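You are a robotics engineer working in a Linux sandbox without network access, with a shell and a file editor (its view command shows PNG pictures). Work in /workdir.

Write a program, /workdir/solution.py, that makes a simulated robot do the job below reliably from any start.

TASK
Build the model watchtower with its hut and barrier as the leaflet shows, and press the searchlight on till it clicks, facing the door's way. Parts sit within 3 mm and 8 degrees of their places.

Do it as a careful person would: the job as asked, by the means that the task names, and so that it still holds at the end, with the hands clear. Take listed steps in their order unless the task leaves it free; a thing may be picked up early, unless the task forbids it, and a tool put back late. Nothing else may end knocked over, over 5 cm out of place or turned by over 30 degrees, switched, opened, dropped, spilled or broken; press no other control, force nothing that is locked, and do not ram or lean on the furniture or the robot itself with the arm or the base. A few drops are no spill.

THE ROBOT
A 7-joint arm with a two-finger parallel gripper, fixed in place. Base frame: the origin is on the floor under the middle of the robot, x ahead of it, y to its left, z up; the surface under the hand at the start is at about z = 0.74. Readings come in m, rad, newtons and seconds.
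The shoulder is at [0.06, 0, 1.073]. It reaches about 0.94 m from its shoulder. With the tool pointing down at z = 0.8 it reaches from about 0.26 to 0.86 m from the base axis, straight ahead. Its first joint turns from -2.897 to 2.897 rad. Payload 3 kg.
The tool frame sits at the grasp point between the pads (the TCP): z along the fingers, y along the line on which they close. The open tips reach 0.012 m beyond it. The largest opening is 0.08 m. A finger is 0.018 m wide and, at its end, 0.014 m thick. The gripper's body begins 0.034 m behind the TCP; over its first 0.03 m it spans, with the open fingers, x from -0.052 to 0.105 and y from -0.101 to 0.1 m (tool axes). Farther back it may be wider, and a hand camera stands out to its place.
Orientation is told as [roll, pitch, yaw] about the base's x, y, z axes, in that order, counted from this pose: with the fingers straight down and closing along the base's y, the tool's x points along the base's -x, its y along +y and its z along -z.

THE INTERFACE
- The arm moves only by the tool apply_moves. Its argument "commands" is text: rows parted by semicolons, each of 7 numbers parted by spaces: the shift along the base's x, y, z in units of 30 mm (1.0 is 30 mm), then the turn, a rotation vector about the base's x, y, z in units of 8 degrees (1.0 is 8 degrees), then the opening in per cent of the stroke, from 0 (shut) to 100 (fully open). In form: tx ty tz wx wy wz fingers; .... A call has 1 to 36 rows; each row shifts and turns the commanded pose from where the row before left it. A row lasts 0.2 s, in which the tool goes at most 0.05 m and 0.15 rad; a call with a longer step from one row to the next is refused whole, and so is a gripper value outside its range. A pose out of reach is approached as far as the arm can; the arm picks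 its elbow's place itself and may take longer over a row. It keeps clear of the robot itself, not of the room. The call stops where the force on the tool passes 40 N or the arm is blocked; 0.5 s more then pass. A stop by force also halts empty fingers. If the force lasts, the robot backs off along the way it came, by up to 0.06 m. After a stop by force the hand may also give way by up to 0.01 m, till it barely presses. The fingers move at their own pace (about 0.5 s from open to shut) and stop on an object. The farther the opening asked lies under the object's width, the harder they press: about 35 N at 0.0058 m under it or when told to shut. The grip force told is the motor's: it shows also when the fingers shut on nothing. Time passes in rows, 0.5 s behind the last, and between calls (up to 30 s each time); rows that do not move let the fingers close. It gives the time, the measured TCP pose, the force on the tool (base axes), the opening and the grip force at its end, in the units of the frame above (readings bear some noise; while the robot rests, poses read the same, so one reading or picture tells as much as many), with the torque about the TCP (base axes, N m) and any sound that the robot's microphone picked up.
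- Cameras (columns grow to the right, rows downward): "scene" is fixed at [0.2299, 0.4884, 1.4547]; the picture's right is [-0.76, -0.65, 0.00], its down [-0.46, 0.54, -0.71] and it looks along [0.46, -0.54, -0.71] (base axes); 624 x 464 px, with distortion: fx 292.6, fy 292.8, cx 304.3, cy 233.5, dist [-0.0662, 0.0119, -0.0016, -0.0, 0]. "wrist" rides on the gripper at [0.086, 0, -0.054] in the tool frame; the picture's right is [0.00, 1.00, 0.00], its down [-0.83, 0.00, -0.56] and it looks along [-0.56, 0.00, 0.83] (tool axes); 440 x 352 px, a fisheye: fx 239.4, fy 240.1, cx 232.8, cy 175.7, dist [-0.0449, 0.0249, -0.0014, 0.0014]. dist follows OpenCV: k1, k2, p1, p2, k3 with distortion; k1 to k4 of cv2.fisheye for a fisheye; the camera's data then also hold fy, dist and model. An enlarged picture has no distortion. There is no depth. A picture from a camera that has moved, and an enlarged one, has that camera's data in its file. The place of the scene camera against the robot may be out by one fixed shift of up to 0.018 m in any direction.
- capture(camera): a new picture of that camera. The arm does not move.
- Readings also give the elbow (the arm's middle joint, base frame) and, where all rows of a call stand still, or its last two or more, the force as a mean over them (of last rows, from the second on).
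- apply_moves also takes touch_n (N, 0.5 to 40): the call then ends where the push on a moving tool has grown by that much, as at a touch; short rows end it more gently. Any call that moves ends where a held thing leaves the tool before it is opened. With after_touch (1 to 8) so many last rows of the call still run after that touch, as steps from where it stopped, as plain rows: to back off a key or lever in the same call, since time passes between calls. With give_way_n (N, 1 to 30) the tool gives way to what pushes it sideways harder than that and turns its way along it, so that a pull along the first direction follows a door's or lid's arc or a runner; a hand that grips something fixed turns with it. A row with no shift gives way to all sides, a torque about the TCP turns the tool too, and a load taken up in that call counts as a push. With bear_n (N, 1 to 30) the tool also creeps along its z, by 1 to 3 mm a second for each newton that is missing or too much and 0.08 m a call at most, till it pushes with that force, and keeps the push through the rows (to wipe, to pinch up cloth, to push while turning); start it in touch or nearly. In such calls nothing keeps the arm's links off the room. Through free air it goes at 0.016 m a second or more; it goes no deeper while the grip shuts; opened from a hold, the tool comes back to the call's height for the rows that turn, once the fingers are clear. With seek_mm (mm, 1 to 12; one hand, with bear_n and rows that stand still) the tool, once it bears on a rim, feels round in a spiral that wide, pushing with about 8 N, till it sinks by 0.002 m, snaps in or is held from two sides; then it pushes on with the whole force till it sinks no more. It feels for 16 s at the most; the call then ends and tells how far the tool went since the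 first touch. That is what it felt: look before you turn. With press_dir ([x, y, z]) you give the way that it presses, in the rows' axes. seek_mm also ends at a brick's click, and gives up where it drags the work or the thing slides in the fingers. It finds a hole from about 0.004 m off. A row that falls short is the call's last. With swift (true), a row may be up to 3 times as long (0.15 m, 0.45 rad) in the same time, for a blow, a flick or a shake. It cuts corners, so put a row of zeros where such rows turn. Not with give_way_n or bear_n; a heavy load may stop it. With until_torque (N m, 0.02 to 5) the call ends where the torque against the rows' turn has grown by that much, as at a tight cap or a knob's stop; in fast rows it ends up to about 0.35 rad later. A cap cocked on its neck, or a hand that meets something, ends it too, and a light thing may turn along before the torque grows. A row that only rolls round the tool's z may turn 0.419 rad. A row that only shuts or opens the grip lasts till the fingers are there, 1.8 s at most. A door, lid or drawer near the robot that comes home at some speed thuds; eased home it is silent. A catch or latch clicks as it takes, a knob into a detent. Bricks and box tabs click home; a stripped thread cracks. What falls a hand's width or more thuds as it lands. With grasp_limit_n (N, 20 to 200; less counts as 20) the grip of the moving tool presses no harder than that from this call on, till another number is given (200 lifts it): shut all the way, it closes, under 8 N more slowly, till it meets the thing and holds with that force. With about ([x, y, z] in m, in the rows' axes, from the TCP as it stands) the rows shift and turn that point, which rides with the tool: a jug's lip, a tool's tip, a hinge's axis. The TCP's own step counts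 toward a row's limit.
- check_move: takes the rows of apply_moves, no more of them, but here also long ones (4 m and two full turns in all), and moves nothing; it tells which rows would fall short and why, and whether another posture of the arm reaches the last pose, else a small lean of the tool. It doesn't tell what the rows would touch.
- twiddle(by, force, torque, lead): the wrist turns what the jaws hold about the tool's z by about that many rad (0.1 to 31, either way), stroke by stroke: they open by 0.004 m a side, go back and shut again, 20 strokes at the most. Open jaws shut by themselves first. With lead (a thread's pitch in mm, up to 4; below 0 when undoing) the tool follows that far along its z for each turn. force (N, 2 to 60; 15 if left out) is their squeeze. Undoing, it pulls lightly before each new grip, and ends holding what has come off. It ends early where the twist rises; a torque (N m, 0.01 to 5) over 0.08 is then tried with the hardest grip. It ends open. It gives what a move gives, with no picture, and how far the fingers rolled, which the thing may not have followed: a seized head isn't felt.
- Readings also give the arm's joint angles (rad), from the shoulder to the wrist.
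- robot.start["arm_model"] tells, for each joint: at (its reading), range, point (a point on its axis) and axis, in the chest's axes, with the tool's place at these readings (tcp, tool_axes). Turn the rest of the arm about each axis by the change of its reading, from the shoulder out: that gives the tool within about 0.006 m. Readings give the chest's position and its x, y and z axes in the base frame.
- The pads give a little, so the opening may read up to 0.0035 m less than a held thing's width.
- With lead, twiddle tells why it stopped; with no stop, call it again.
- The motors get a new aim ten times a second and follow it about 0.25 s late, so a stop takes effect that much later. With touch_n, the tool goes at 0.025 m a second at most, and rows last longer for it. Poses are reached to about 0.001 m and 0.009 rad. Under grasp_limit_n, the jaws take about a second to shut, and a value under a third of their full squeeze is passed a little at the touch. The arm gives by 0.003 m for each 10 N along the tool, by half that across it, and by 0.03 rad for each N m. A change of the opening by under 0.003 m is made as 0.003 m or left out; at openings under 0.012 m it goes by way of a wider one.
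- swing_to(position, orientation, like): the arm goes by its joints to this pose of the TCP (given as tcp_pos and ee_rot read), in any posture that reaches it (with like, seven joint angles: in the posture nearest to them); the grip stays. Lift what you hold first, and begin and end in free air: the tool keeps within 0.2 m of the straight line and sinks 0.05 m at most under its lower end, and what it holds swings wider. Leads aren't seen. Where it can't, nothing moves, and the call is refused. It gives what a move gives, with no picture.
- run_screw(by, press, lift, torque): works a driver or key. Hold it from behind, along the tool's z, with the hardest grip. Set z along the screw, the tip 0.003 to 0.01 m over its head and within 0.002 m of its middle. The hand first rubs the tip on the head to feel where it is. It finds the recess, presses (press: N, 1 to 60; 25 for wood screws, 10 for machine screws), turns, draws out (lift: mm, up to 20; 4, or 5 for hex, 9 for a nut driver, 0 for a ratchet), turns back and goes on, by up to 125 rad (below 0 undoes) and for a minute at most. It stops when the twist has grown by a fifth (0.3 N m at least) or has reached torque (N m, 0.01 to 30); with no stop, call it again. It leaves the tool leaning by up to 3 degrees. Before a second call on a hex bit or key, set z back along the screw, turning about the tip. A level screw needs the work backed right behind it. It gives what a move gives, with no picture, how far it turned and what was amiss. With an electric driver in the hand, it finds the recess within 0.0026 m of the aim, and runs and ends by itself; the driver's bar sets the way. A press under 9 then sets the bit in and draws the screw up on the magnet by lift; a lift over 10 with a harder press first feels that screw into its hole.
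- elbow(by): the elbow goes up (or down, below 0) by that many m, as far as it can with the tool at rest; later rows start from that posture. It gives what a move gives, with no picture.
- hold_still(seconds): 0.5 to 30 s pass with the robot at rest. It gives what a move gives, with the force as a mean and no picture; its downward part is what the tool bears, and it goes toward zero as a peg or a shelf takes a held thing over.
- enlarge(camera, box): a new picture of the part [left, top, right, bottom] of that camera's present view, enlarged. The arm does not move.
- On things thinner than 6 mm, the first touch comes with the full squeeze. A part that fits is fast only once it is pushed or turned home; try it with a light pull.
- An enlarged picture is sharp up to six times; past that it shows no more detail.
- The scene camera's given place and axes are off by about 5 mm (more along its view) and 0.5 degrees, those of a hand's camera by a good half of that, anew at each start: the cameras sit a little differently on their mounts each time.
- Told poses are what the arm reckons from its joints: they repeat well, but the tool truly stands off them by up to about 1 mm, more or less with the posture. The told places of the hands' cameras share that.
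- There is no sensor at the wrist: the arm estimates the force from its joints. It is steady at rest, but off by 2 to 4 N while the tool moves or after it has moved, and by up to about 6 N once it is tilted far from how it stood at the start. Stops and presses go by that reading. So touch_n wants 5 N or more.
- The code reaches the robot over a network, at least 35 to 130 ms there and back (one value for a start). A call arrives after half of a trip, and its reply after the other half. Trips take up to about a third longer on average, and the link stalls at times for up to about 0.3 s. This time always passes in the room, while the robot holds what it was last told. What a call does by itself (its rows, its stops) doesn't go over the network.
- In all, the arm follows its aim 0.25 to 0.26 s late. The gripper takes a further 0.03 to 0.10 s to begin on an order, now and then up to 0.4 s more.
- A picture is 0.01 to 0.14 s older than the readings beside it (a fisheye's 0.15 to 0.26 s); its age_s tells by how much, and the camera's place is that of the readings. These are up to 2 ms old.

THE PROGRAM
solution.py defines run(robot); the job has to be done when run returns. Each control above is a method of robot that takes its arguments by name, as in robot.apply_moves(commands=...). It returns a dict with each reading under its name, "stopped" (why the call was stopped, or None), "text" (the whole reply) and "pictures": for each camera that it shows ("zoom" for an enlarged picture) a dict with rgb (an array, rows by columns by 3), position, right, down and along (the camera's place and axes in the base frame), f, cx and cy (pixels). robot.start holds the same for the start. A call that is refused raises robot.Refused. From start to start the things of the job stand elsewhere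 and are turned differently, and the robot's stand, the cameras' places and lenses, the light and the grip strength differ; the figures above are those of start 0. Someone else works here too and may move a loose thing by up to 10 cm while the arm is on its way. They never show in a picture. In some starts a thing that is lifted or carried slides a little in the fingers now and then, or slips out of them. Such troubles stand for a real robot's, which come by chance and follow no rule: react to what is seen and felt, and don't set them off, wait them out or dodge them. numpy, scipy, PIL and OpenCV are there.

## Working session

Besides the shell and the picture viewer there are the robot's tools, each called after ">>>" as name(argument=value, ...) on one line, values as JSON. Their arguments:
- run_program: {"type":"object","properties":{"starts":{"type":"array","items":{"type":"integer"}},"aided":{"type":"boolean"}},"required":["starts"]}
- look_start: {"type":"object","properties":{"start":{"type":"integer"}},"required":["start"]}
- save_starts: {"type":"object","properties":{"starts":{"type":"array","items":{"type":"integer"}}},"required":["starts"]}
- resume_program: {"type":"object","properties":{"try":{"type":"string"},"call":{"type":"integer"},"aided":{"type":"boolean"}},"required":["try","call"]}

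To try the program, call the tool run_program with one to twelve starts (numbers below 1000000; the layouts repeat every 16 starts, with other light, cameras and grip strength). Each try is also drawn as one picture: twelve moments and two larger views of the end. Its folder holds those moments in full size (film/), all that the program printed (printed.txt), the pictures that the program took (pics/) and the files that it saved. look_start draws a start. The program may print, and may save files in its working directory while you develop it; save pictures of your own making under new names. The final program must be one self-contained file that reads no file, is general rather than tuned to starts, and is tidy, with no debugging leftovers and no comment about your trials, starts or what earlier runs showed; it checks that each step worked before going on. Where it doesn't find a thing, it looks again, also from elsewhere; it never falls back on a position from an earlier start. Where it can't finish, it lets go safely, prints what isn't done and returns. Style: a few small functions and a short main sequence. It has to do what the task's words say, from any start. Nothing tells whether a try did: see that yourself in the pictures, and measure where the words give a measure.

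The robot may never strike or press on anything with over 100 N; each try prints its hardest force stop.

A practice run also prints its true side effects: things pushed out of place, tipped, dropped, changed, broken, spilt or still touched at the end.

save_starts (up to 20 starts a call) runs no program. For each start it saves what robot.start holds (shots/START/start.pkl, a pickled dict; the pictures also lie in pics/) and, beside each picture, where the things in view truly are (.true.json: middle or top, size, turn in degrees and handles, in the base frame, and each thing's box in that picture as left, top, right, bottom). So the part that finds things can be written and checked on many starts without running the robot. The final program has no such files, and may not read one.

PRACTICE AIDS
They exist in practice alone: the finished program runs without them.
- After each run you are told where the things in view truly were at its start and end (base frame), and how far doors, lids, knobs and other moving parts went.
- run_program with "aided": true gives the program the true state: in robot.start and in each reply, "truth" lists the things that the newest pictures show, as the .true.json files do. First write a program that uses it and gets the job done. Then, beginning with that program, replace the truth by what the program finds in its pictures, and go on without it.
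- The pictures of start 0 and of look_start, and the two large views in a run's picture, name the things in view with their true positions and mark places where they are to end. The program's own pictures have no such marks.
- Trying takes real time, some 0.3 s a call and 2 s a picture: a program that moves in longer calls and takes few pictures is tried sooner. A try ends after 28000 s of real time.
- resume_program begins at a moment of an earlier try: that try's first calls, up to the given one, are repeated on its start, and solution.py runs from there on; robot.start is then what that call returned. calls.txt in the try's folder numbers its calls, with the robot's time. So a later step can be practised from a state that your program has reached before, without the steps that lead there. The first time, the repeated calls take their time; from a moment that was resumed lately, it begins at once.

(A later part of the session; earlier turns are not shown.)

```bash
cd /workdir; cat src/4_arm.py src/5_bench.py
```

```text
# ---------------------------------------------------------------- the arm

DOWN = np.diag([-1.0, 1, -1, 1])
STROKE = 0.08
TWIST = 2  # the joint that leans the elbow aside
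SHORT = "it fell short"


class Arm:
    """The robot's kinematics, its moves and its newest readings."""

    def __init__(self, robot):
        model, chest = robot.start["arm_model"], np.array(robot.start["chest position"])
        self.robot, self.state = robot, robot.start
        self.rest, self.limits = np.array(model["at"]), np.array(model["range"])
        self.points, self.axes = np.array(model["point"]) + chest, unit(np.array(model["axis"]))
        self.rest_tool = self.tool
        self.opening, self.clicked = STROKE, False

    @property
    def tool(self):
        return frame(self.state["tcp_pos"], Rotation.from_euler("xyz", self.state["ee_rot"]).as_rotvec()) @ DOWN

    @property
    def joints(self):
        return np.array(self.state["joint angles"])

    @property
    def width(self):
        return self.state["gripper_width"]

    @property
    def upthrust(self):
        return self.state["contact_force"][2]

    def chain(self, joints):
        """Points and axes of the joints, and the tool's poses, for rows of joint angles."""
        pose, points, axes = np.tile(np.eye(4), (len(joints), 1, 1)), [], []
        for point, axis, angles in zip(self.points, self.axes, (joints - self.rest).T):
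            points.append(pose[:, :3, :3] @ point + pose[:, :3, 3])
            axes.append(pose[:, :3, :3] @ axis)
            step = np.tile(np.eye(4), (len(joints), 1, 1))
            step[:, :3, :3] = Rotation.from_rotvec(np.outer(angles, axis)).as_matrix()
            step[:, :3, 3] = point - step[:, :3, :3] @ point
            pose = pose @ step
        return np.stack(points, 1), np.stack(axes, 1), pose @ self.rest_tool

    def solve(self, tools, seeds):
        """Joint angles near the seeds, with the upper arm twisted as in them, that reach the tool poses.

        Also tells how far (rad) they stay from stops and stretched-out postures; below 0 is out of reach.
        """
        tools = np.array(tools)
        joints = np.array(np.broadcast_to(seeds, (len(tools), 7)))
        for _ in range(25):
            points, axes, reached = self.chain(joints)
            turn = Rotation.from_matrix(tools[:, :3, :3] @ reached[:, :3, :3].transpose(0, 2, 1)).as_rotvec()
            error = np.c_[tools[:, :3, 3] - reached[:, :3, 3], 0.3 * turn]
            levers = np.dstack([np.cross(axes, reached[:, None, :3, 3] - points), 0.3 * axes])
            levers[:, TWIST] = 0
            step = np.linalg.solve(levers @ levers.transpose(0, 2, 1) + 1e-4 * np.eye(7), levers @ error[..., None])
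            joints += step[..., 0] / np.maximum(1, np.abs(step).max(1) / 0.5)
            if np.abs(step).max() < 1e-3:
                break
        return joints, np.where(np.abs(error).max(1) < MM, self.ease(joints), -1)

    def ease(self, joints):
        ease = np.minimum(joints - self.limits[:, 0], self.limits[:, 1] - joints).min(1)
        return np.minimum(ease, np.minimum(joints[:, 3] - 0.55, joints[:, 5] - 0.15))

    def postures(self, tools, twists=(0, 0.7, -0.7, 1.2, -1.2)):
        """Joint angles and ease for tool poses; the elbow is up, and leans aside only where that helps."""
        tools = np.array(tools)
        best, most = np.zeros((len(tools), 7)), np.full(len(tools), -np.inf)
        for twist in twists:
            hard = np.flatnonzero(most < 0.2)
            if len(hard):
                seeds = np.tile([0, 0.3 + abs(twist) / 2, twist, 1.9, 0, 1.1, 0], (len(hard), 1))
                wrists = tools[hard, :3, 3] - 0.21 * tools[hard, :3, 2] - self.points[0]
                seeds[:, 0] = bearing(wrists.T) - bearing(self.chain(seeds)[0][0, 5] - self.points[0])
                seeds[:, 6] = bearing(self.chain(seeds)[2][:, :3, 1].T) - bearing(tools[hard, :3, 1].T)
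                joints, ease = self.solve(tools[hard], seeds)
                joints = wrapped(joints - self.limits.mean(1)) + self.limits.mean(1)
                ease = np.where(ease == -1, -1, self.ease(joints))
                better = ease > most[hard] + 0.05
                best[hard[better]], most[hard[better]] = joints[better], ease[better]
        return best, most

    def link_balls(self, joints):
        """Middles of balls, 0.06 m in radius, that cover the forearm, its bulge and the wrist."""
        points, axes, tool = (a[0] for a in self.chain(joints[None]))
        spine = np.vstack([np.linspace(points[3], points[5], 9), np.linspace(points[5], carry(tool, (0, 0, -0.21)), 3)])
        return np.vstack([spine, spine[4:9] + 0.04 * axes[5], spine[5:9] + 0.08 * axes[5]])

    def follow(self, poses, stride=0.04, **options):
        """Moves through the poses and comes to rest; tells why it stopped short, if it did."""
        rows = []
        for start, end in zip([self.tool, *poses], poses):
            shift, turn = difference(start, end)
            count = int(max(np.linalg.norm(shift) / stride, np.linalg.norm(turn) / 0.13)) + 1
            rows += [np.r_[shift / 0.03, turn / (8 * DEG)] / count] * count
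        rows.append(np.zeros(6))
        for first in range(0, len(rows), 36):
            text = ";".join(" ".join(f"{v:.4f}" for v in (*row, 100 * self.opening / STROKE))
                            for row in rows[first:first + 36])
            self.state = self.robot.apply_moves(commands=text, **options)
            self.clicked |= any(sound in str(self.state.get("heard")) for sound in ("snap", "click"))
            if self.state["stopped"]:
                return self.state["stopped"]
        gap, turn = apart(poses[-1], self.tool) if poses else (0, 0)
        return SHORT if gap > 8 * MM or turn > 3 * DEG else None

    def swing(self, pose, joints):
        """Goes to a pose by the joints, ending in that posture; where that is refused, along the same way by rows."""
        turned = Rotation.from_matrix((pose @ DOWN)[:3, :3]).as_euler("xyz")
        try:
            self.state = self.robot.swing_to(position=pose[:3, 3].tolist(), orientation=turned.tolist(),
                                             like=joints.tolist())
        except self.robot.Refused:
            return self.follow([*self.chain(np.linspace(self.joints, joints, 14)[1:-1])[2], pose])
        return self.state["stopped"]

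    def set_fingers(self, opening):
        self.opening = float(np.clip(opening, 0, STROKE))
        self.follow([])

    def picture(self, point, radius):
        """An enlarged wrist picture of the ball about this point."""
        lens = self.robot.start["pictures"]["wrist"]
        local = carry(inverse(self.tool @ CAMERA), point)
        slant = np.arctan2(np.linalg.norm(local[:2]), local[2])
        size = np.array(lens["rgb"].shape[1::-1])
        half = np.clip(lens["f"] * np.arctan(radius / np.linalg.norm(local)), 36, 140)
        middle = np.clip(unit(local[:2]) * slant * lens["f"] + [lens["cx"], lens["cy"]], half, size - half)
        box = [int(v) for v in (*(middle - half), *(middle + half))]
        return self.robot.enlarge(camera="wrist", box=box)["pictures"]["zoom"]


# ---------------------------------------------------------------- the bench: where things are, and ways round them

FOLD = np.array([0, -1, 0, 0.6, 0, 0, 0])
ROOMY, TIGHT = 12 * MM, 4 * MM


def cloud_of(poses, without=None):
    """Points on things, each with the extra room to be left round it."""
    extra = {LEAFLET: 5 * MM, WALLS: 10 * MM, SCENE_CAMERA: 20 * MM}
    return np.vstack([np.c_[carry(pose, part.shape.cloud), np.full(len(part.shape.cloud), extra.get(part, 0))]
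                      for part, pose in poses.items() if part is not without])


def off_robot(tool):
    """The level distance from the tool to the robot's column or, if they are nearer, the posts behind that."""
    x, y = tool[:2, 3]
    return min(np.hypot(x, y), np.hypot(x + 0.25, abs(y) - 0.3))


class Bench:
    """What is known of the scene, with moves and looks that respect it."""

    def __init__(self, robot):
        self.arm = Arm(robot)
        self.poses = {SCENE_CAMERA: frame(robot.start["pictures"]["scene"]["position"])}
        self.built, self.lost = [BASE], {}
        self.held, self.grasp, self.span = None, None, 0
        self.mount = np.eye(4)
        self.surveys = 0
        self.failures, self.impasses = collections.Counter(), collections.Counter()

    @property
    def floor(self):
        """The height above which nothing unseen can stand."""
        return TABLE + (0.075 if LEAFLET in self.poses else 0.28)

    @property
    def obstacles(self):
        """The poses of things to keep clear of. Till it is found, a part that got lost may sit askew on its seat."""
        model = {part: self.poses[part] for part in self.built if part in self.poses}
        for part in STEPS:
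            if self.surveys and part not in self.poses and part is not self.held and part.under in model:
                model[part] = raised(model[part.under] @ part.seat, part.peg_height)
        return self.poses | model

    def on_table(self, places, margin=0):
        """Which places lie on the table before the leaflet, this far or more from its edges."""
        x, y, _ = carry(inverse(self.poses[LEAFLET]), places).T
        return (np.abs(x) < 0.55 - margin) & (np.abs(y + 0.2) < 0.37 - margin)

    def tiles(self, place):
        """Places to look down on so as to see all of the table, the nearest to the given one first."""
        tiles = carry(self.poses[LEAFLET], [(x, y, 0.01) for x in (-0.3, 0, 0.3) for y in (-0.34, -0.08)])
        return sorted(tiles, key=lambda tile: np.linalg.norm(tile - place))

    def middle(self, part):
        return carry(self.poses[part], part.shape.middle)

    def seat(self, part):
        return self.poses[part.under] @ part.seat

    def shift_model(self, part, seen):
        """Notes that the model has been pushed over the table, so that a part of it stands as seen."""
        base = levelled(seen) @ inverse(self.poses[part]) @ self.poses[BASE]
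        self.poses[BASE] = raised(base, TABLE - base[2, 3])
        for built in self.built[1:]:
            self.poses[built] = self.seat(built)

    def lose(self, part, place):
        """Notes that a part must be looked for anew, beginning at this place."""
        self.poses.pop(part, None)
        self.lost[part] = place

    def load(self, tool):
        return [(self.held.shape, tool @ inverse(self.grasp))] if self.held else []

    def lowest(self, tool):
        return min(carry(pose, shape.corners)[:, 2].min() for shape, pose in hand(tool, STROKE) + self.load(tool))

    def slack(self, bodies, cloud, joints=None):
        """Room (m) left round (shape, pose) bodies and, given its joints, the arm, beyond what they need."""
        least = 0.05
        for shape, pose in bodies:
            lowest = carry(pose, shape.corners)[:, 2].min()
            near = cloud[cloud[:, 2] > lowest - 0.05]
            near = near[np.sum((near[:, :3] - carry(pose, shape.middle)) ** 2, axis=1) < (shape.radius + 0.05) ** 2]
            gaps = -shape.depth(carry(inverse(pose), near[:, :3])) - near[:, 3] if len(near) else [1]
            least = min(least, min(np.min(gaps), lowest - TABLE) - (4 * MM if shape is PALM else 1.5 * MM))
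        if joints is not None:
            balls = self.arm.link_balls(joints)
            high = cloud[cloud[:, 2] > balls[:, 2].min() - 0.13]
            if len(high):
                least = min(least, (cdist(balls, high[:, :3]) - high[:, 3]).min() - 0.068)
        return least

    def rooms_between(self, first, last, cloud):
        """The room round the arm, the hand and its load along the joints' straight line, and the poses on it."""
        line = np.linspace(first, last, int(np.abs(last - first).max() / 0.04) + 2)
        tools, opening = self.arm.chain(line)[2], max(self.arm.width, self.arm.opening)
        return [self.slack(hand(tool, opening) + self.load(tool), cloud, q) for tool, q in zip(tools, line)], tools

    def lifted(self, tool, height, inward):
        """The tool raised till all of the hand is above a height, and drawn toward the robot by a share of that."""
        rise = max(0, height - self.lowest(tool))
        return frame((*(-inward * rise * unit(tool[:2, 3])), rise)) @ tool

    def crossing_clear(self, stations, cloud, room):
        for first, last in zip(stations, stations[1:]):
            rooms, tools = self.rooms_between(first, last, cloud)
            low = min(map(self.lowest, tools)) < self.floor - 0.012
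            if low or min(rooms) < room or min(map(off_robot, tools)) < 0.22:
                return False
        return True

    def way_to(self, goal, posture, room=ROOMY):
        return self.way_between([self.arm.tool, goal], [self.arm.joints, posture], room)

    def way_between(self, poses, ends, room=ROOMY):
        """Poses over two tool poses, as low as leaves the way clear, and joint angles between; or None."""
        cloud = cloud_of(self.obstacles)
        for fold, height, inward in itertools.product((0, 0.35, 0.7), np.arange(self.floor, 1.2, 0.045), (0, 0.6)):
            tools = [self.lifted(tool, height, inward) for tool in poses]
            stations, ease = self.arm.solve(tools, ends)
            if fold:
                folded = (stations + fold * FOLD).clip(*(self.arm.limits + [0.1, -0.1]).T)
                stations = np.insert(stations, 1, folded, axis=0)
            if ease.min() > -0.5 and self.crossing_clear(stations, cloud, room):
                legs = [self.rooms_between(low, high, cloud)[0] for low, high in zip(ends, stations[[0, -1]])]
                if all(min(leg) > min(leg[0] - MM, 0) for leg in legs):
                    return tools, stations
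        return None

    def travel(self, goal, posture, way=None):
        """Up, across by the joints, and down to the goal."""
        way = way or self.way_to(goal, posture) or self.way_to(goal, posture, TIGHT)
        if way is None:
            raise Trouble("there is no clear way for the arm")
        (above_start, above_goal), stations = way
        self.glide(above_start, stations[0])
        if np.abs(self.arm.joints - stations[0]).max() > 0.3:
            (above_start, above_goal), stations = self.way_to(goal, posture) or way
            self.glide(above_start, stations[0])
        stages = np.vstack([np.linspace(first, last, int(np.abs(last - first).max() / 1.2) + 2)[1:]
                            for first, last in zip(stations, stations[1:])])
        for pose, joints in zip([*self.arm.chain(stages)[2][:-1], above_goal], stages):
            self.check(self.arm.swing(pose, joints))
        self.glide(goal, posture)

    def glide(self, pose, joints):
        """Goes straight to a near pose; with a leaning elbow by the joints, as rows would not keep its lean."""
        if apart(self.arm.tool, pose)[0] > 2 * MM:
            self.check(self.arm.swing(pose, joints) if abs(joints[TWIST]) > 0.4 else self.arm.follow([pose]))

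    def mind_forearm(self, goal):
        """The arm picks its elbow's place itself; makes sure that it can go on to the goal as it leans now."""
        if self.slack([], cloud_of(self.obstacles), self.arm.solve([goal], self.arm.joints)[0][0]) < -4 * MM:
            raise FellShort("the forearm would touch something")

    def move(self, poses, **options):
        self.check(self.arm.follow(poses, **options))

    def check(self, stopped=None):
        if self.held and self.arm.width < self.span - 6 * MM:
            part, self.held = self.held, None
            self.lose(part, self.arm.tool[:3, 3])
            raise Trouble(f"the {part.name} left the fingers")
        if stopped:
            raise (FellShort if stopped is SHORT else Trouble)(f"the arm stopped: {stopped}")

    def screens(self, eye, point, radius):
        """The known things that may stand between an eye and the ball about a point."""
        ray = unit(point - eye)
        return [(part.shape, pose) for part, pose in self.poses.items()
                if np.linalg.norm(np.cross(self.middle(part) - eye, ray)) < part.shape.radius + 1.5 * radius]

    def snap(self, point, radius):
        """A view of the ball about a point from where the hand is."""
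        tool = self.arm.tool
        screens = hand(tool, self.arm.width) + self.load(tool) + self.screens((tool @ CAMERA)[:3, 3], point, radius)
        return View(self.arm.picture(point, radius), self.mount, screens)

    def viewpoints(self, point, side, distance, slant, target):
        """Reachable, clear tool poses and postures that see the point, the ones nearest to the wish first."""
        lead = 6 * DEG
        sight = carry(CAMERA, [0, -np.sin(lead), np.cos(lead)]) - CAMERA[:3, 3]
        wishes = sorted(itertools.product(np.arange(-180, 180, 20), (0, -12, 12, -24, 24), (1, 1.25, 1.6)),
                        key=lambda wish: abs(wish[0]) / 30 + abs(wish[1]) / 15 + 4 * (wish[2] - 1))
        tools = []
        for turn, more, farther in wishes:
            tool = spin(side + turn * DEG) @ frame(turn=(0, 34 * DEG - lead - slant - more * DEG, 0)) @ DOWN
            tools.append(frame(point - carry(tool, CAMERA[:3, 3] + sight * distance * farther)) @ tool)
        cloud, (joints, ease) = cloud_of(self.obstacles), self.arm.postures(tools, twists=[0])
        probes = point + 12 * MM * np.vstack([np.eye(3), -np.eye(3)[:2]])
        for tool, posture in itertools.compress(zip(tools, joints), ease > 0.05):
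            eye = (tool @ CAMERA)[:3, 3]
            hidden = any(part.shape.hides(carry(inverse(pose), probes), carry(inverse(pose), eye)).any()
                         for part, pose in self.poses.items() if target not in (part, ANYTHING))
            roomy = self.lowest(tool) > self.floor and off_robot(tool) > 0.32
            if roomy and not hidden and self.slack(hand(tool, STROKE), cloud, posture) > 0.015:
                yield tool, posture

    def look(self, point, radius, side=None, distance=0.28, slant=40 * DEG, target=None):
        """Goes to see the point, looking toward the bearing side if it can; gives a list of one view or none."""
        side = bearing(point) if side is None else side
        for tool, posture in itertools.islice(self.viewpoints(point, side, distance, slant, target), 5):
            way = self.way_to(tool, posture)
            if way:
                with contextlib.suppress(FellShort):
                    self.travel(tool, posture, way)
                    return [self.snap(point, radius)]
        return []
```

```bash
cd /workdir; cat src/6_plan.py src/7_find.py
```

```text
# ---------------------------------------------------------------- choosing grasps

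Grasps = collections.namedtuple("Grasps", "tools spans costs families")
Carry = collections.namedtuple("Carry", "grasp span family goal taking leaving postures final dragged tipped",
                               defaults=[False] * 3)
PAD = np.array([(x, 0, z) for x in np.linspace(-8, 8, 9) for z in np.linspace(-7, 11, 10)]) * MM
HAND_CORNERS = np.vstack([carry(pose, shape.corners) for shape, pose in hand(np.eye(4), 0.05)])
BACK, LIFT = 0.06, 0.04


def backed(tool, distance=BACK):
    return tool @ frame((0, 0, -distance))


@functools.cache
def grasps_of(part):
    """Tool poses in the part's axes whose pads sit well; those of a family differ only by a shift."""
    found, families = [], itertools.count()
    for axis, (low, high), rectangles in part.grips:
        faces = np.array(rectangles) * MM
        least, most = faces[..., 0].min(0), faces[..., 1].max(0)
        step = np.clip((most - least).min() / 12, 1.5 * MM, 4 * MM)
        places = np.array([(least[0] / 2 + most[0] / 2 + across * step, height) for across in range(-7, 8)
                           for height in np.arange(least[1] - 6 * MM, most[1] + 10 * MM, step)])
        for sign, tilt in itertools.product((0, np.pi), np.arange(-180, 180, 10) * DEG):
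            facing, family = spin((axis - 1) * np.pi / 2 + sign) @ frame(turn=(0, tilt, 0)) @ DOWN, next(families)
            pads = (places[:, None] + np.delete(carry(facing, PAD), axis, axis=1))[:, :, None]
            shares = ((pads >= faces[..., 0]) & (pads <= faces[..., 1])).all(3).any(2).mean(1)
            for place, share in zip(places, shares / shares.max()):
                cost = 3 * (1 - share) ** 2 + 100 * abs(place[0]) + 15 * abs(place[1] - 0.7 * most[1])
                if share > 0.3 and cost < 3:
                    tool = facing.copy()
                    tool[:3, 3] = np.insert(place, axis, (low + high) / 2 * MM)
                    found.append((tool, (high - low) * MM, cost, family))
    return Grasps(*map(np.array, zip(*sorted(found, key=lambda grasp: grasp[2]))))


class Site:
    """A pose of a part, and what it costs to take it or leave it there with each of the wanted grasps.

    The palm and the arm are to have the spare room on top of their usual one.
    """

    def __init__(self, bench, part, pose, others, wanted=True, spare=0):
        self.bench, self.pose, self.grasps, self.spare = bench, pose, grasps_of(part), spare
        self.cloud = np.vstack([others, np.pad(carry(pose, part.shape.cloud), ((0, 0), (0, 1)))])
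        self.tools = pose @ self.grasps.tools
        self.strain, self.joints = np.full(len(self.tools), np.inf), np.zeros((len(self.tools), 7))
        self.tried = {}
        ups = self.tools[:, 2]
        usable = wanted & ((ups[:, :3] @ HAND_CORNERS.T).min(1) + ups[:, 3] > TABLE + 1.6 * MM) & (ups[:, 2] < 0.01)
        if usable.any():
            numbers, firsts, family = np.unique(self.grasps.families[usable], return_index=True, return_inverse=True)
            tools = self.tools[usable][firsts]
            joints, ease = bench.arm.postures(tools)
            for near in (backed(tools), raised(tools, LIFT)):
                ease = np.minimum(ease, bench.arm.solve(near, joints)[1] + 0.1)
            tilts = np.arccos(-tools[:, 2, 2].clip(-1, 1))
            strain = 1.5 * tilts ** 2 + 8 * np.maximum(0, 0.25 - ease) + 0.5 * np.abs(joints[:, TWIST])
            strain += [bench.failures[part, number] for number in numbers]
            self.strain[usable], self.joints[usable] = np.where(ease > 0.02, strain, np.inf)[family], joints[family]

    def room(self, index, shape, opening=0):
        """The least room round the palm and arm, or round the fingers, at a grasp and on the ways to it and from it."""
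        tool, room = self.tools[index], np.inf
        for near in (tool, backed(tool, BACK / 3), backed(tool, BACK * 2 / 3), backed(tool), raised(tool, LIFT / 2)):
            bodies = [body for body in hand(near, opening) if body[0] is shape]
            joints = self.joints[index] if shape is PALM and near is tool else None
            room = min(room, self.bench.slack(bodies, self.cloud, joints) - (self.spare if shape is PALM else 0))
            if room <= 0:
                break
        return room

    def squeeze(self, index):
        """The cost of cramped room at a grasp, and the opening to use. Strikes off near grasps that must fail too."""
        if index not in self.tried:
            best = np.inf, 0
            room = palm = self.room(index, PALM)
            for more, cost in ((6 * MM, 2), (10 * MM, 0.5), (16 * MM, 0)):
                opening = self.grasps.spans[index] + more
                room = self.room(index, FINGER, opening) if room > 0 else room
                if room > 0:
                    cost += 3 * max(0, 1 - (palm + self.spare) / (8 * MM)) + 3 * max(0, 1 - room / (2.5 * MM))
                    best = min(best, (cost, opening))
            if best[0] == np.inf:
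                near = np.linalg.norm(self.tools[:, :3, 3] - self.tools[index, :3, 3], axis=1) <= -room
                self.strain[near & (self.grasps.families == self.grasps.families[index])] = np.inf
            self.tried[index] = best
        return self.tried[index]


def best_carry(source, targets, thrift=0.5):
    """A cheap grasp that serves both at the source and at one of the targets, or None."""
    grasps = source.grasps
    costs = np.array([grasps.costs + source.strain + target.strain
                      + 0.1 * np.abs(source.joints - target.joints).max(1) for target in targets])
    least, best = np.inf, None
    for number, index in zip(*np.unravel_index(np.argsort(costs, axis=None), costs.shape)):
        cost, target = costs[number, index], targets[number]
        if cost == np.inf or best and cost >= least - thrift:
            break
        if source.strain[index] + target.strain[index] < np.inf and cost + target.squeeze(index)[0] < least:
            (here, taking), (there, leaving) = source.squeeze(index), target.squeeze(index)
            if cost + here + there < least:
                least = cost + here + there
                best = Carry(grasps.tools[index], grasps.spans[index], grasps.families[index], target.pose,
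                             taking, leaving, (source.joints[index], target.joints[index]))
    return best


def passable_carry(bench, part, source, targets):
    """The best carry for which the arm, with the part in its fingers, has a clear way; or None."""
    laden = copy.copy(bench)
    laden.held, laden.poses = part, {other: pose for other, pose in bench.poses.items() if other is not part}
    while plan := best_carry(source, targets):
        laden.grasp = plan.grasp
        tools = [raised(source.pose @ plan.grasp, LIFT), backed(raised(plan.goal, 0.01) @ plan.grasp)]
        if laden.way_between(tools, bench.arm.solve(tools, plan.postures)[0]):
            return plan
        for target in targets:
            target.strain[source.grasps.families == plan.family] = np.inf
    return None


def usable(site):
    return best_carry(site, [site], np.inf) is not None


def poses_at_step(bench, part):
    """Where things will be when it is this part's turn."""
    poses = bench.obstacles
    for earlier in STEPS[:STEPS.index(part)]:
        if earlier not in bench.built:
            poses[earlier] = poses[earlier.under] @ earlier.seat
    return poses


def free_places(bench, part):
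    """Bare places on the table, handy for the arm, as fresh views show them."""
    things = cloud_of({other: pose for other, pose in bench.poses.items() if other not in (part, WALLS, SCENE_CAMERA)})
    grid = np.array([(x, y, -0.01) for x in np.arange(-0.2, 0.21, 0.02) for y in np.arange(-0.2, 0.21, 0.02)])
    for tile in sorted(bench.tiles(bench.middle(BASE)), key=lambda tile: abs(np.hypot(*tile[:2]) - 0.55))[:4]:
        for view in bench.look(tile, 0.22, distance=0.4, slant=18 * DEG, target=ANYTHING):
            edges, places = unrest(view)[1], tile + grid
            bare = np.all([plain_share(view, edges, places, radius)[0] > 0.95 for radius in (0.01, 0.03, 0.05)], axis=0)
            places = places[bare & bench.on_table(places, 0.11)]
            rooms = cdist(places[:, :2], things[::5, :2]).min(1, initial=1)
            merits = np.minimum(rooms, 0.14) - 0.6 * np.abs(np.hypot(*places[:, :2].T) - 0.58)
            for _ in range(3):
                if len(places) and merits.max() > -1:
                    place = places[merits.argmax()]
                    merits[np.linalg.norm(places - place, axis=1) < 0.08] = -1
                    yield place


def leanings(part, pose):
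    """The part rolled toward upright, the farthest first, and held just over a level top through the origin."""
    rolled = [pose @ frame(turn=axis * angle * DEG) for axis in np.eye(3)[:2] for angle in range(-120, 121, 10)]
    for leaning in sorted(rolled, key=lambda leaning: -leaning[2, 2]):
        if leaning[2, 2] > pose[2, 2] + 0.6 and part is not LAMP:
            corners = carry(leaning, part.shape.corners)
            yield frame((*-corners[:, :2].mean(0), 0.01 - corners[:, 2].min())) @ leaning


def stopover(bench, part, source, seats, later):
    """A carry to a free place from which the part can go to its seat, or at least lies more nearly upright."""
    now, upright = cloud_of(bench.obstacles, part), source.pose[2, 2]
    takeable, seatable = source.strain < np.inf, np.any([seat.strain < np.inf for seat in seats], axis=0)
    rests = sorted((same for rest in part.rests() for same in part.alike(rest)[:4 if rest[2, 2] < 0.99 else 1]),
                   key=lambda rest: -rest[2, 2])
    better = [rest for rest in rests if rest[2, 2] > upright + 0.2]
    level = [rest for rest in rests if abs(rest[2, 2] - upright) <= 0.2]
    places = []
    for place in free_places(bench, part):
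        places.append(place)
        for rest, turn in itertools.product(better + level, np.arange(0, 360, 30) * DEG):
            pose = frame(place) @ spin(bearing(place) + turn) @ rest
            if best_carry(Site(bench, part, pose, later, seatable), seats, np.inf):
                plan = passable_carry(bench, part, source, [Site(bench, part, pose, now, takeable)])
                if plan:
                    return plan
    for poses, tipped in ((better, False), (leanings(part, source.pose), True), (level, False)):
        for place, pose in itertools.product(places, poses):
            turned = [frame(place) @ spin(turn) @ pose for turn in np.arange(0, 360, 60) * DEG]
            plan = passable_carry(bench, part, source, [Site(bench, part, goal, now, takeable) for goal in turned])
            if plan:
                return plan._replace(tipped=tipped)
    return None


def pinches(part, pose, least):
    """Outward-leaning tool poses, with widths, that close squarely or not on at least this area of two flanks."""
    points, normals = carry(pose, part.shape.spots), part.shape.normals @ pose[:3, :3].T
    middle, found = carry(pose, part.shape.middle), []
    for turn, tilt, roll, short, rise in itertools.product(range(-60, 61, 10), (20, 30, 40, 50), (0, np.pi),
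                                                           (0, 5, 10, 16, 24), (17, 20, 25, 31, 38, 46)):
        leaning = spin(bearing(middle) + turn * DEG) @ frame((-short * MM, 0, 0), (0, -tilt * DEG, 0))
        tool = frame((*middle[:2], TABLE + rise * MM)) @ leaning @ spin(roll) @ DOWN
        x, y, z = carry(inverse(tool), points).T
        between = (np.abs(x) < 9 * MM) & (np.abs(z - 2 * MM) < 9 * MM)
        squareness = (np.outer((1, -1), normals[between] @ tool[:3, 1]) - 0.8).clip(0) / 0.2
        area = squareness.sum(1).min() * part.shape.pitch ** 2
        if area > least:
            found.append((area, tool @ frame((0, (y[between].min() + y[between].max()) / 2, 0)), np.ptp(y[between])))
    return [(tool, width) for _, tool, width in sorted(found, key=lambda pinch: -pinch[0])]


def dragging(bench, part):
    """A way to pinch a far part that no true grasp reaches and to drag it a little toward the robot, or None."""
    pose, cloud, others = bench.poses[part], cloud_of(bench.obstacles), cloud_of(bench.obstacles, part)
    found = pinches(part, pose, 50 * MM ** 2 / (1 + bench.impasses[part])) if np.hypot(*pose[:2, 3]) > 0.7 else []
    joints, ease = bench.arm.postures([tool for tool, _ in found]) if found else ([], np.zeros(0))
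    for number in np.flatnonzero(ease > 0.02):
        (tool, width), posture, family = found[number], joints[number], -1 - number
        opening = min(width + 14 * MM, STROKE)
        rooms = (bench.slack(hand(backed(tool, way), opening), cloud, posture) for way in np.linspace(0, BACK, 4))
        if bench.failures[part, family] or any(room < 0 for room in rooms):
            continue
        for turn in (0, 30, -30, 60, -60):
            shifts = [frame(carry(spin(bearing(pose[:, 3]) + turn * DEG), (-way, 0, 0))) for way in (0.02, 0.04, 0.06)]
            ends = bench.arm.solve([shift @ tool for shift in shifts], posture)[0]
            moved = [hand(shift @ tool, opening) + [(part.shape, raised(shift @ pose, 4 * MM))] for shift in shifts]
            if all(bench.slack(bodies, others, end) > 0 for bodies, end in zip(moved, ends)):
                return Carry(inverse(pose) @ tool, width, family, shifts[-1] @ pose, opening, opening,
                             (posture, ends[-1]), dragged=True)
    return None


def seats_of(bench, part, poses):
    """The part's seat, turned in all ways that serve, with as much spare room for the hand as is to be had."""
    fit_to_press = part is not LAMP or grasps_of(part).tools[:, 2, 2] < -np.cos(25 * DEG)
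    for spare in np.array([3, 1.5, 0, -1.5, -3]) * MM:
        seats = [Site(bench, part, pose, cloud_of(poses, part), fit_to_press, spare)
                 for pose in part.alike(poses[part.under] @ part.seat)]
        if any(map(usable, seats)):
            break
    return seats


def next_carry(bench, part):
    """The next carry of a part: to its seat if it is its turn and one grasp serves, else to a stopover or nearer."""
    poses = poses_at_step(bench, part)
    source, seats = Site(bench, part, bench.poses[part], cloud_of(bench.obstacles, part)), seats_of(bench, part, poses)
    due = all(earlier in bench.built for earlier in STEPS[:STEPS.index(part)])
    direct = due and passable_carry(bench, part, source, seats)
    if direct:
        return direct._replace(final=True)
    return stopover(bench, part, source, seats, cloud_of(poses, part)) if usable(source) else dragging(bench, part)


def shut_in(bench, part):
    """Whether the model, once built up to this part's step, would keep the arm from the part."""
    return not usable(Site(bench, part, bench.poses[part], cloud_of(poses_at_step(bench, part), part)))


# ---------------------------------------------------------------- finding things

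SURE = 0.58
SHAKY = -0.02  # the least firmness with which a part that has fallen may lie


def lawns(view):
    """Places in a view that may be the base's grass, the largest first."""
    pixels = np.dstack(np.meshgrid(*map(np.arange, view.size)))
    _, redness, yellowness = np.moveaxis(tints(view, pixels), -1, 0)
    grass = ((yellowness > 0.25) & (redness < 0.02)).astype(np.uint8)
    grass = cv2.morphologyEx(grass, cv2.MORPH_CLOSE, np.ones((7, 7)))
    _, _, sizes, middles = cv2.connectedComponentsWithStats(grass)
    places = view.on_level(middles, TABLE + 0.022)
    areas = sizes[:, cv2.CC_STAT_AREA] / np.array([view.scale(place) for place in places]) ** 2
    return [places[i] for i in np.argsort(-areas) if 0.002 < areas[i] < 0.05 and 0.3 < np.hypot(*places[i, :2]) < 1]


def overviews(bench):
    """The scene camera's view, then wrist views from high up all along the table."""
    height, width = bench.arm.robot.start["pictures"]["scene"]["rgb"].shape[:2]
    yield View(bench.arm.robot.enlarge(camera="scene", box=[0, 0, width, height])["pictures"]["zoom"])
    for turn in (0, 35, -35, 70, -70):
        place = carry(spin(bearing(bench.arm.rest_tool[:, 3]) + turn * DEG), (0.62, 0, TABLE))
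        yield from bench.look(place, 0.3, distance=0.45, slant=25 * DEG)


def find_base(bench):
    for view in overviews(bench):
        for place in lawns(view)[:3]:
            for near in bench.look(place, 0.18, distance=0.42, slant=25 * DEG):
                found = searched(BASE.shape, stances(BASE, [BASE.upright], 3 * DEG), near, place, 0.08, 4 * MM, 4)
                found = [fitted(BASE.shape, fitted(BASE.shape, pose, [near], FREE), [near], FREE) for pose in found]
                for pose in sorted(found, key=lambda pose: -match(BASE.shape, pose, [near])):
                    grass, road = (tint_of(BASE.shape, pose, [near], colour)[2] for colour in ("green", "grey"))
                    if match(BASE.shape, pose, [near]) > SURE and grass - road > 0.15:
                        bench.poses[BASE] = levelled(raised(pose, TABLE - pose[2, 3]))
                        return
    raise Trouble("the base is not to be seen")


def find_leaflet(bench):
    """The leaflet stands behind the parts; it tells where the table and the walls are."""
    for turn in (0, -20, 20, -40, 40):
        side = bearing(bench.middle(BASE)) + turn * DEG
        place = carry(spin(side), (0.92, 0, TABLE + 0.13))
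        turned = [spin(side + angle * DEG) @ frame((0, -0.07, TABLE)) for angle in range(-150, -29, 2)]
        for radius in (0.35, 0.12):
            for view in bench.look(place, 0.45, side, 0.6, 60 * DEG, ANYTHING):
                found = searched(LEAFLET.shape, turned, view, place, radius, 8 * MM, 4)
                pose = max((fitted(LEAFLET.shape, pose, [view], reaches=5 * REACHES) for pose in found),
                           key=lambda pose: evidence(LEAFLET.shape, pose, [view], 3 * MM))
                place = carry(pose, LEAFLET.shape.middle)
                confirmed, total = edge_support(LEAFLET.shape, pose, [view], 3 * MM)
                if confirmed > max(0.68 * total, 0.9):
                    bench.poses[LEAFLET] = bench.poses[WALLS] = pose
                    return
    raise Trouble("the leaflet is not to be seen")


def calibrate(bench):
    """Looks at the base from all sides to learn how the wrist camera sits on the hand."""
    place = bench.middle(BASE)
    views = [view for side, slant, distance in ((-100, 45, 0.26), (-45, 55, 0.28), (0, 35, 0.22), (50, 50, 0.26),
                                                (110, 40, 0.24), (170, 35, 0.26))
             for view in bench.look(place, 0.11, bearing(place) + side * DEG, distance, slant * DEG, BASE)]
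    bench.mount, bench.poses[BASE] = mount_error(BASE.shape, bench.poses[BASE], views)


def facings(part, pose, views):
    """The turns of the pose about its upright that the colour of a door or lens in the views leaves possible."""
    if part not in (HUT, DOOR, LAMP):
        return [pose]
    colour, hue, quarters = ("yellow", 2, (0, 2)) if part is LAMP else ("red", 1, range(4))
    turns = [pose @ spin(quarter * np.pi / 2) for quarter in quarters]
    strengths = np.array([tint_of(part.shape, turn, views, colour)[hue] for turn in turns])
    if (strengths > 0.3).any():
        return [turns[np.nanargmax(strengths)]]
    return list(itertools.compress(turns, np.isnan(strengths)))


def on_foot(pose):
    """Whether a part in this pose stands upright on the table."""
    return pose[2, 2] > 0.999 and pose[2, 3] < TABLE + 4 * MM


def grounded(part, pose):
    """The pose at the height of the table, if the part seems to lie on that."""
    gap = carry(pose, part.shape.corners)[:, 2].min() - TABLE
    return raised(pose, -gap) if gap < 4 * MM else pose


def confirm(bench, part, pose, views):
    """Looks at a part from other sides, if need be for its front. Notes its pose if that holds, and tells whether."""
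    place, views = carry(pose, part.shape.middle), list(views)
    side = bearing(place - views[0].eye)
    side -= np.copysign(100 * DEG, wrapped(side - bearing(place)))
    for count in range(4):
        views += bench.look(place, part.shape.radius + 0.02, side, target=part)
        pose = fitted(part.shape, pose, views, LOOSE if on_foot(pose) else ASKEW)
        ways = facings(part, pose, views)
        if match(part.shape, pose, views) < SURE or not ways:
            return False
        if len(ways) == 1:
            break
        sides = sorted((bearing(way[:, 1]) for way in ways), key=lambda toward: abs(wrapped(toward - bearing(place))))
        side = sides[count % len(sides)]
    bench.poses[part] = grounded(part, fitted(part.shape, ways[0], views, LOOSE if on_foot(pose) else ASKEW))
    return True


def inspect(bench, spot):
    """Finds out which loose part lies at a spot, if any."""
    loose = [part for part in STEPS if part not in bench.built]
    for turn, slant in ((-45, 38), (45, 25)):
        for view in bench.look(spot, 0.08, bearing(spot) + turn * DEG, slant=slant * DEG):
            sightings = []
            for part in loose:
                fallen = bench.surveys and part not in bench.poses
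                rests = part.rests(SHAKY) if fallen else part.rests() if part is LAMP else [part.upright]
                found = searched(part.shape, stances(part, rests, 6 * DEG), view, spot, 0.05, keep=1 + len(rests))
                sightings += [(part, fitted(part.shape, pose, [view])) for pose in found]
            for part, pose in sorted(sightings, key=lambda s: -evidence(s[0].shape, s[1], [view]))[:3]:
                known = part in bench.poses and apart(pose, bench.poses[part])[0] < 8 * MM
                if not known and evidence(part.shape, pose, [view]) > 0.02 and confirm(bench, part, pose, [view]):
                    return


def explained(bench, eye, spot):
    """Whether a known loose part lies on the ray from the eye through a spot."""
    beyond = spot + 0.05 * unit(spot - eye)
    return any(part.shape.hides(carry(inverse(pose), [beyond]), carry(inverse(pose), eye), 8 * MM)[0]
               for part, pose in bench.poses.items() if part in STEPS and part not in bench.built)


def spots_about(bench, place, turn):
    """Eyes and the spots they see where a part may lie, first about a place and then all over; doubtful ones last."""
    later = []
    for tile in [np.r_[place[:2], TABLE + 0.01], *bench.tiles(place)]:
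        for view in bench.look(tile, 0.22, bearing(tile) + turn, 0.4, 18 * DEG + abs(turn) / 8, ANYTHING):
            likely, doubtful = ([(view.eye, spot) for spot in spots if bench.on_table(spot)]
                                for spots in lone_corners(view))
            later += doubtful
            yield from likely
    yield from sorted(later, key=lambda seen: np.linalg.norm(seen[1] - place))[:12]


def survey(bench, place, turn):
    """Searches the table from a place outward, with views turned so far, till all parts are known."""
    tried = []
    for eye, spot in spots_about(bench, place, turn):
        if all(np.linalg.norm(spot - other) > 0.02 for other in tried) and not explained(bench, eye, spot):
            tried.append(spot)
            inspect(bench, spot)
            if all(part in bench.poses for part in STEPS):
                break
    bench.surveys += 1


def near_model(bench, place):
    return (np.abs(carry(inverse(bench.poses[BASE]), place)[:2]) < [0.125, 0.105]).all()


def stands_out(bench, part, pose, view):
    """Whether a sighting on the model is neither another part's edges nor just the grain of the grass."""
    points = carry(pose, np.vstack([part.shape.middle, part.shape.cloud]))
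    for other in bench.built:
        depths = other.shape.depth(carry(inverse(bench.poses[other]), points))
        if depths[0] > 0 or depths.max() > 7 * MM:
            return False
    beside = [frame(view.pose[:3, :2] @ step * 2.5 * MM) @ pose for step in itertools.product((-1, 1), repeat=2)]
    grain = np.mean([match(part.shape, shifted, [view]) for shifted in beside])
    return evidence(part.shape, pose, [view]) > 0.02 and match(part.shape, pose, [view]) > grain + 0.3


def search_model(bench, part, turn):
    """Looks for a lost part askew on its own seat, and then on the base's top."""
    sites = [(bench.seat(part), [part.upright], 0.02)] if part.under in bench.built else []
    sites.append((raised(bench.poses[BASE], 22 * MM - part.peg_height), part.rests(SHAKY), 0.1))
    for site, rests, radius in sites:
        place = raised(site, part.peg_height)[:3, 3]
        for view in bench.look(place, radius + 0.04, bearing(place) + turn, 0.3, 35 * DEG, ANYTHING):
            lying = [raised(stance, place[2] - TABLE) for stance in stances(part, rests, 8 * DEG)]
            found = [fitted(part.shape, pose, [view], ASKEW, reaches=np.r_[2 * REACHES[:4], REACHES])
                     for pose in searched(part.shape, lying, view, place, radius, 3 * MM, 8)]
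            found = [pose for pose in found if stands_out(bench, part, pose, view)]
            if found and confirm(bench, part, max(found, key=lambda pose: evidence(part.shape, pose, [view])), [view]):
                note("seen", part, bench.poses[part], bench.poses[part], [view])
                return


def find_lost(bench):
    """Looks for the parts whose poses are not known, on the table and on the model, from one side after another."""
    for turn in np.array([0, 80, -80]) * DEG:
        if bench.lost:
            survey(bench, next(iter(bench.lost.values())), turn)
        for part, place in bench.lost.items():
            if part not in bench.poses and near_model(bench, place):
                search_model(bench, part, turn)
        bench.lost = {part: place for part, place in bench.lost.items() if part not in bench.poses}


def astray(bench, part):
    """Whether looks, from where the hand is and then from the road's side, show a part not to be where it is noted."""
    pose, place, radius = bench.poses[part], bench.middle(part), part.shape.radius + 0.025
    views = [bench.snap(place, radius)]
    for turn in (0, 70, -70, None):
        seen = fitted(part.shape, pose, views, FREE)
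        note("after", part, pose, seen, views)
        shift, twist = difference(pose, seen)
        gap = np.linalg.norm(shift @ views[-1].pose[:3, :3] * (1, 1, 0.5))
        if evidence(part.shape, seen, views) > 0.02 and gap < 4 * MM and np.linalg.norm(twist) < 5 * DEG:
            ways = facings(part, seen, views)
            if len(ways) < 2 or turn is None:
                return not any(np.allclose(way, seen) for way in ways)
        if turn is not None:
            wish = place, radius, bearing(bench.poses[BASE][:, 1]) + turn * DEG, 0.22, 50 * DEG
            views += bench.look(*wish, part) or bench.look(*wish, ANYTHING)
    return len(views) > 1 and edge_support(part.shape, pose, views)[1] > 0.15


def review(bench):
    """Finds the base anew and checks the topmost parts on it; those off their seats count as lost."""
    place = bench.middle(BASE)
    views = bench.look(place + (0, 0, 0.04), 0.2, bearing(bench.poses[BASE][:, 1]), 0.42, 40 * DEG, ANYTHING)
    if views:
        seen = relocated(BASE.shape, bench.poses[BASE], views, 0.11, turns=np.arange(-30, 31, 3) * DEG)
        note("seen", BASE, bench.poses[BASE], seen, views)
        if match(BASE.shape, seen, views) > SURE and apart(seen, bench.poses[BASE])[0] > 2 * MM:
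            bench.shift_model(BASE, seen)
    gone = []
    for part in bench.built[:0:-1]:
        if all(other.under is not part or other in gone for other in bench.built) and astray(bench, part):
            gone.append(part)
    for part in reversed(gone):
        bench.built.remove(part)
        bench.lose(part, bench.middle(part))
```

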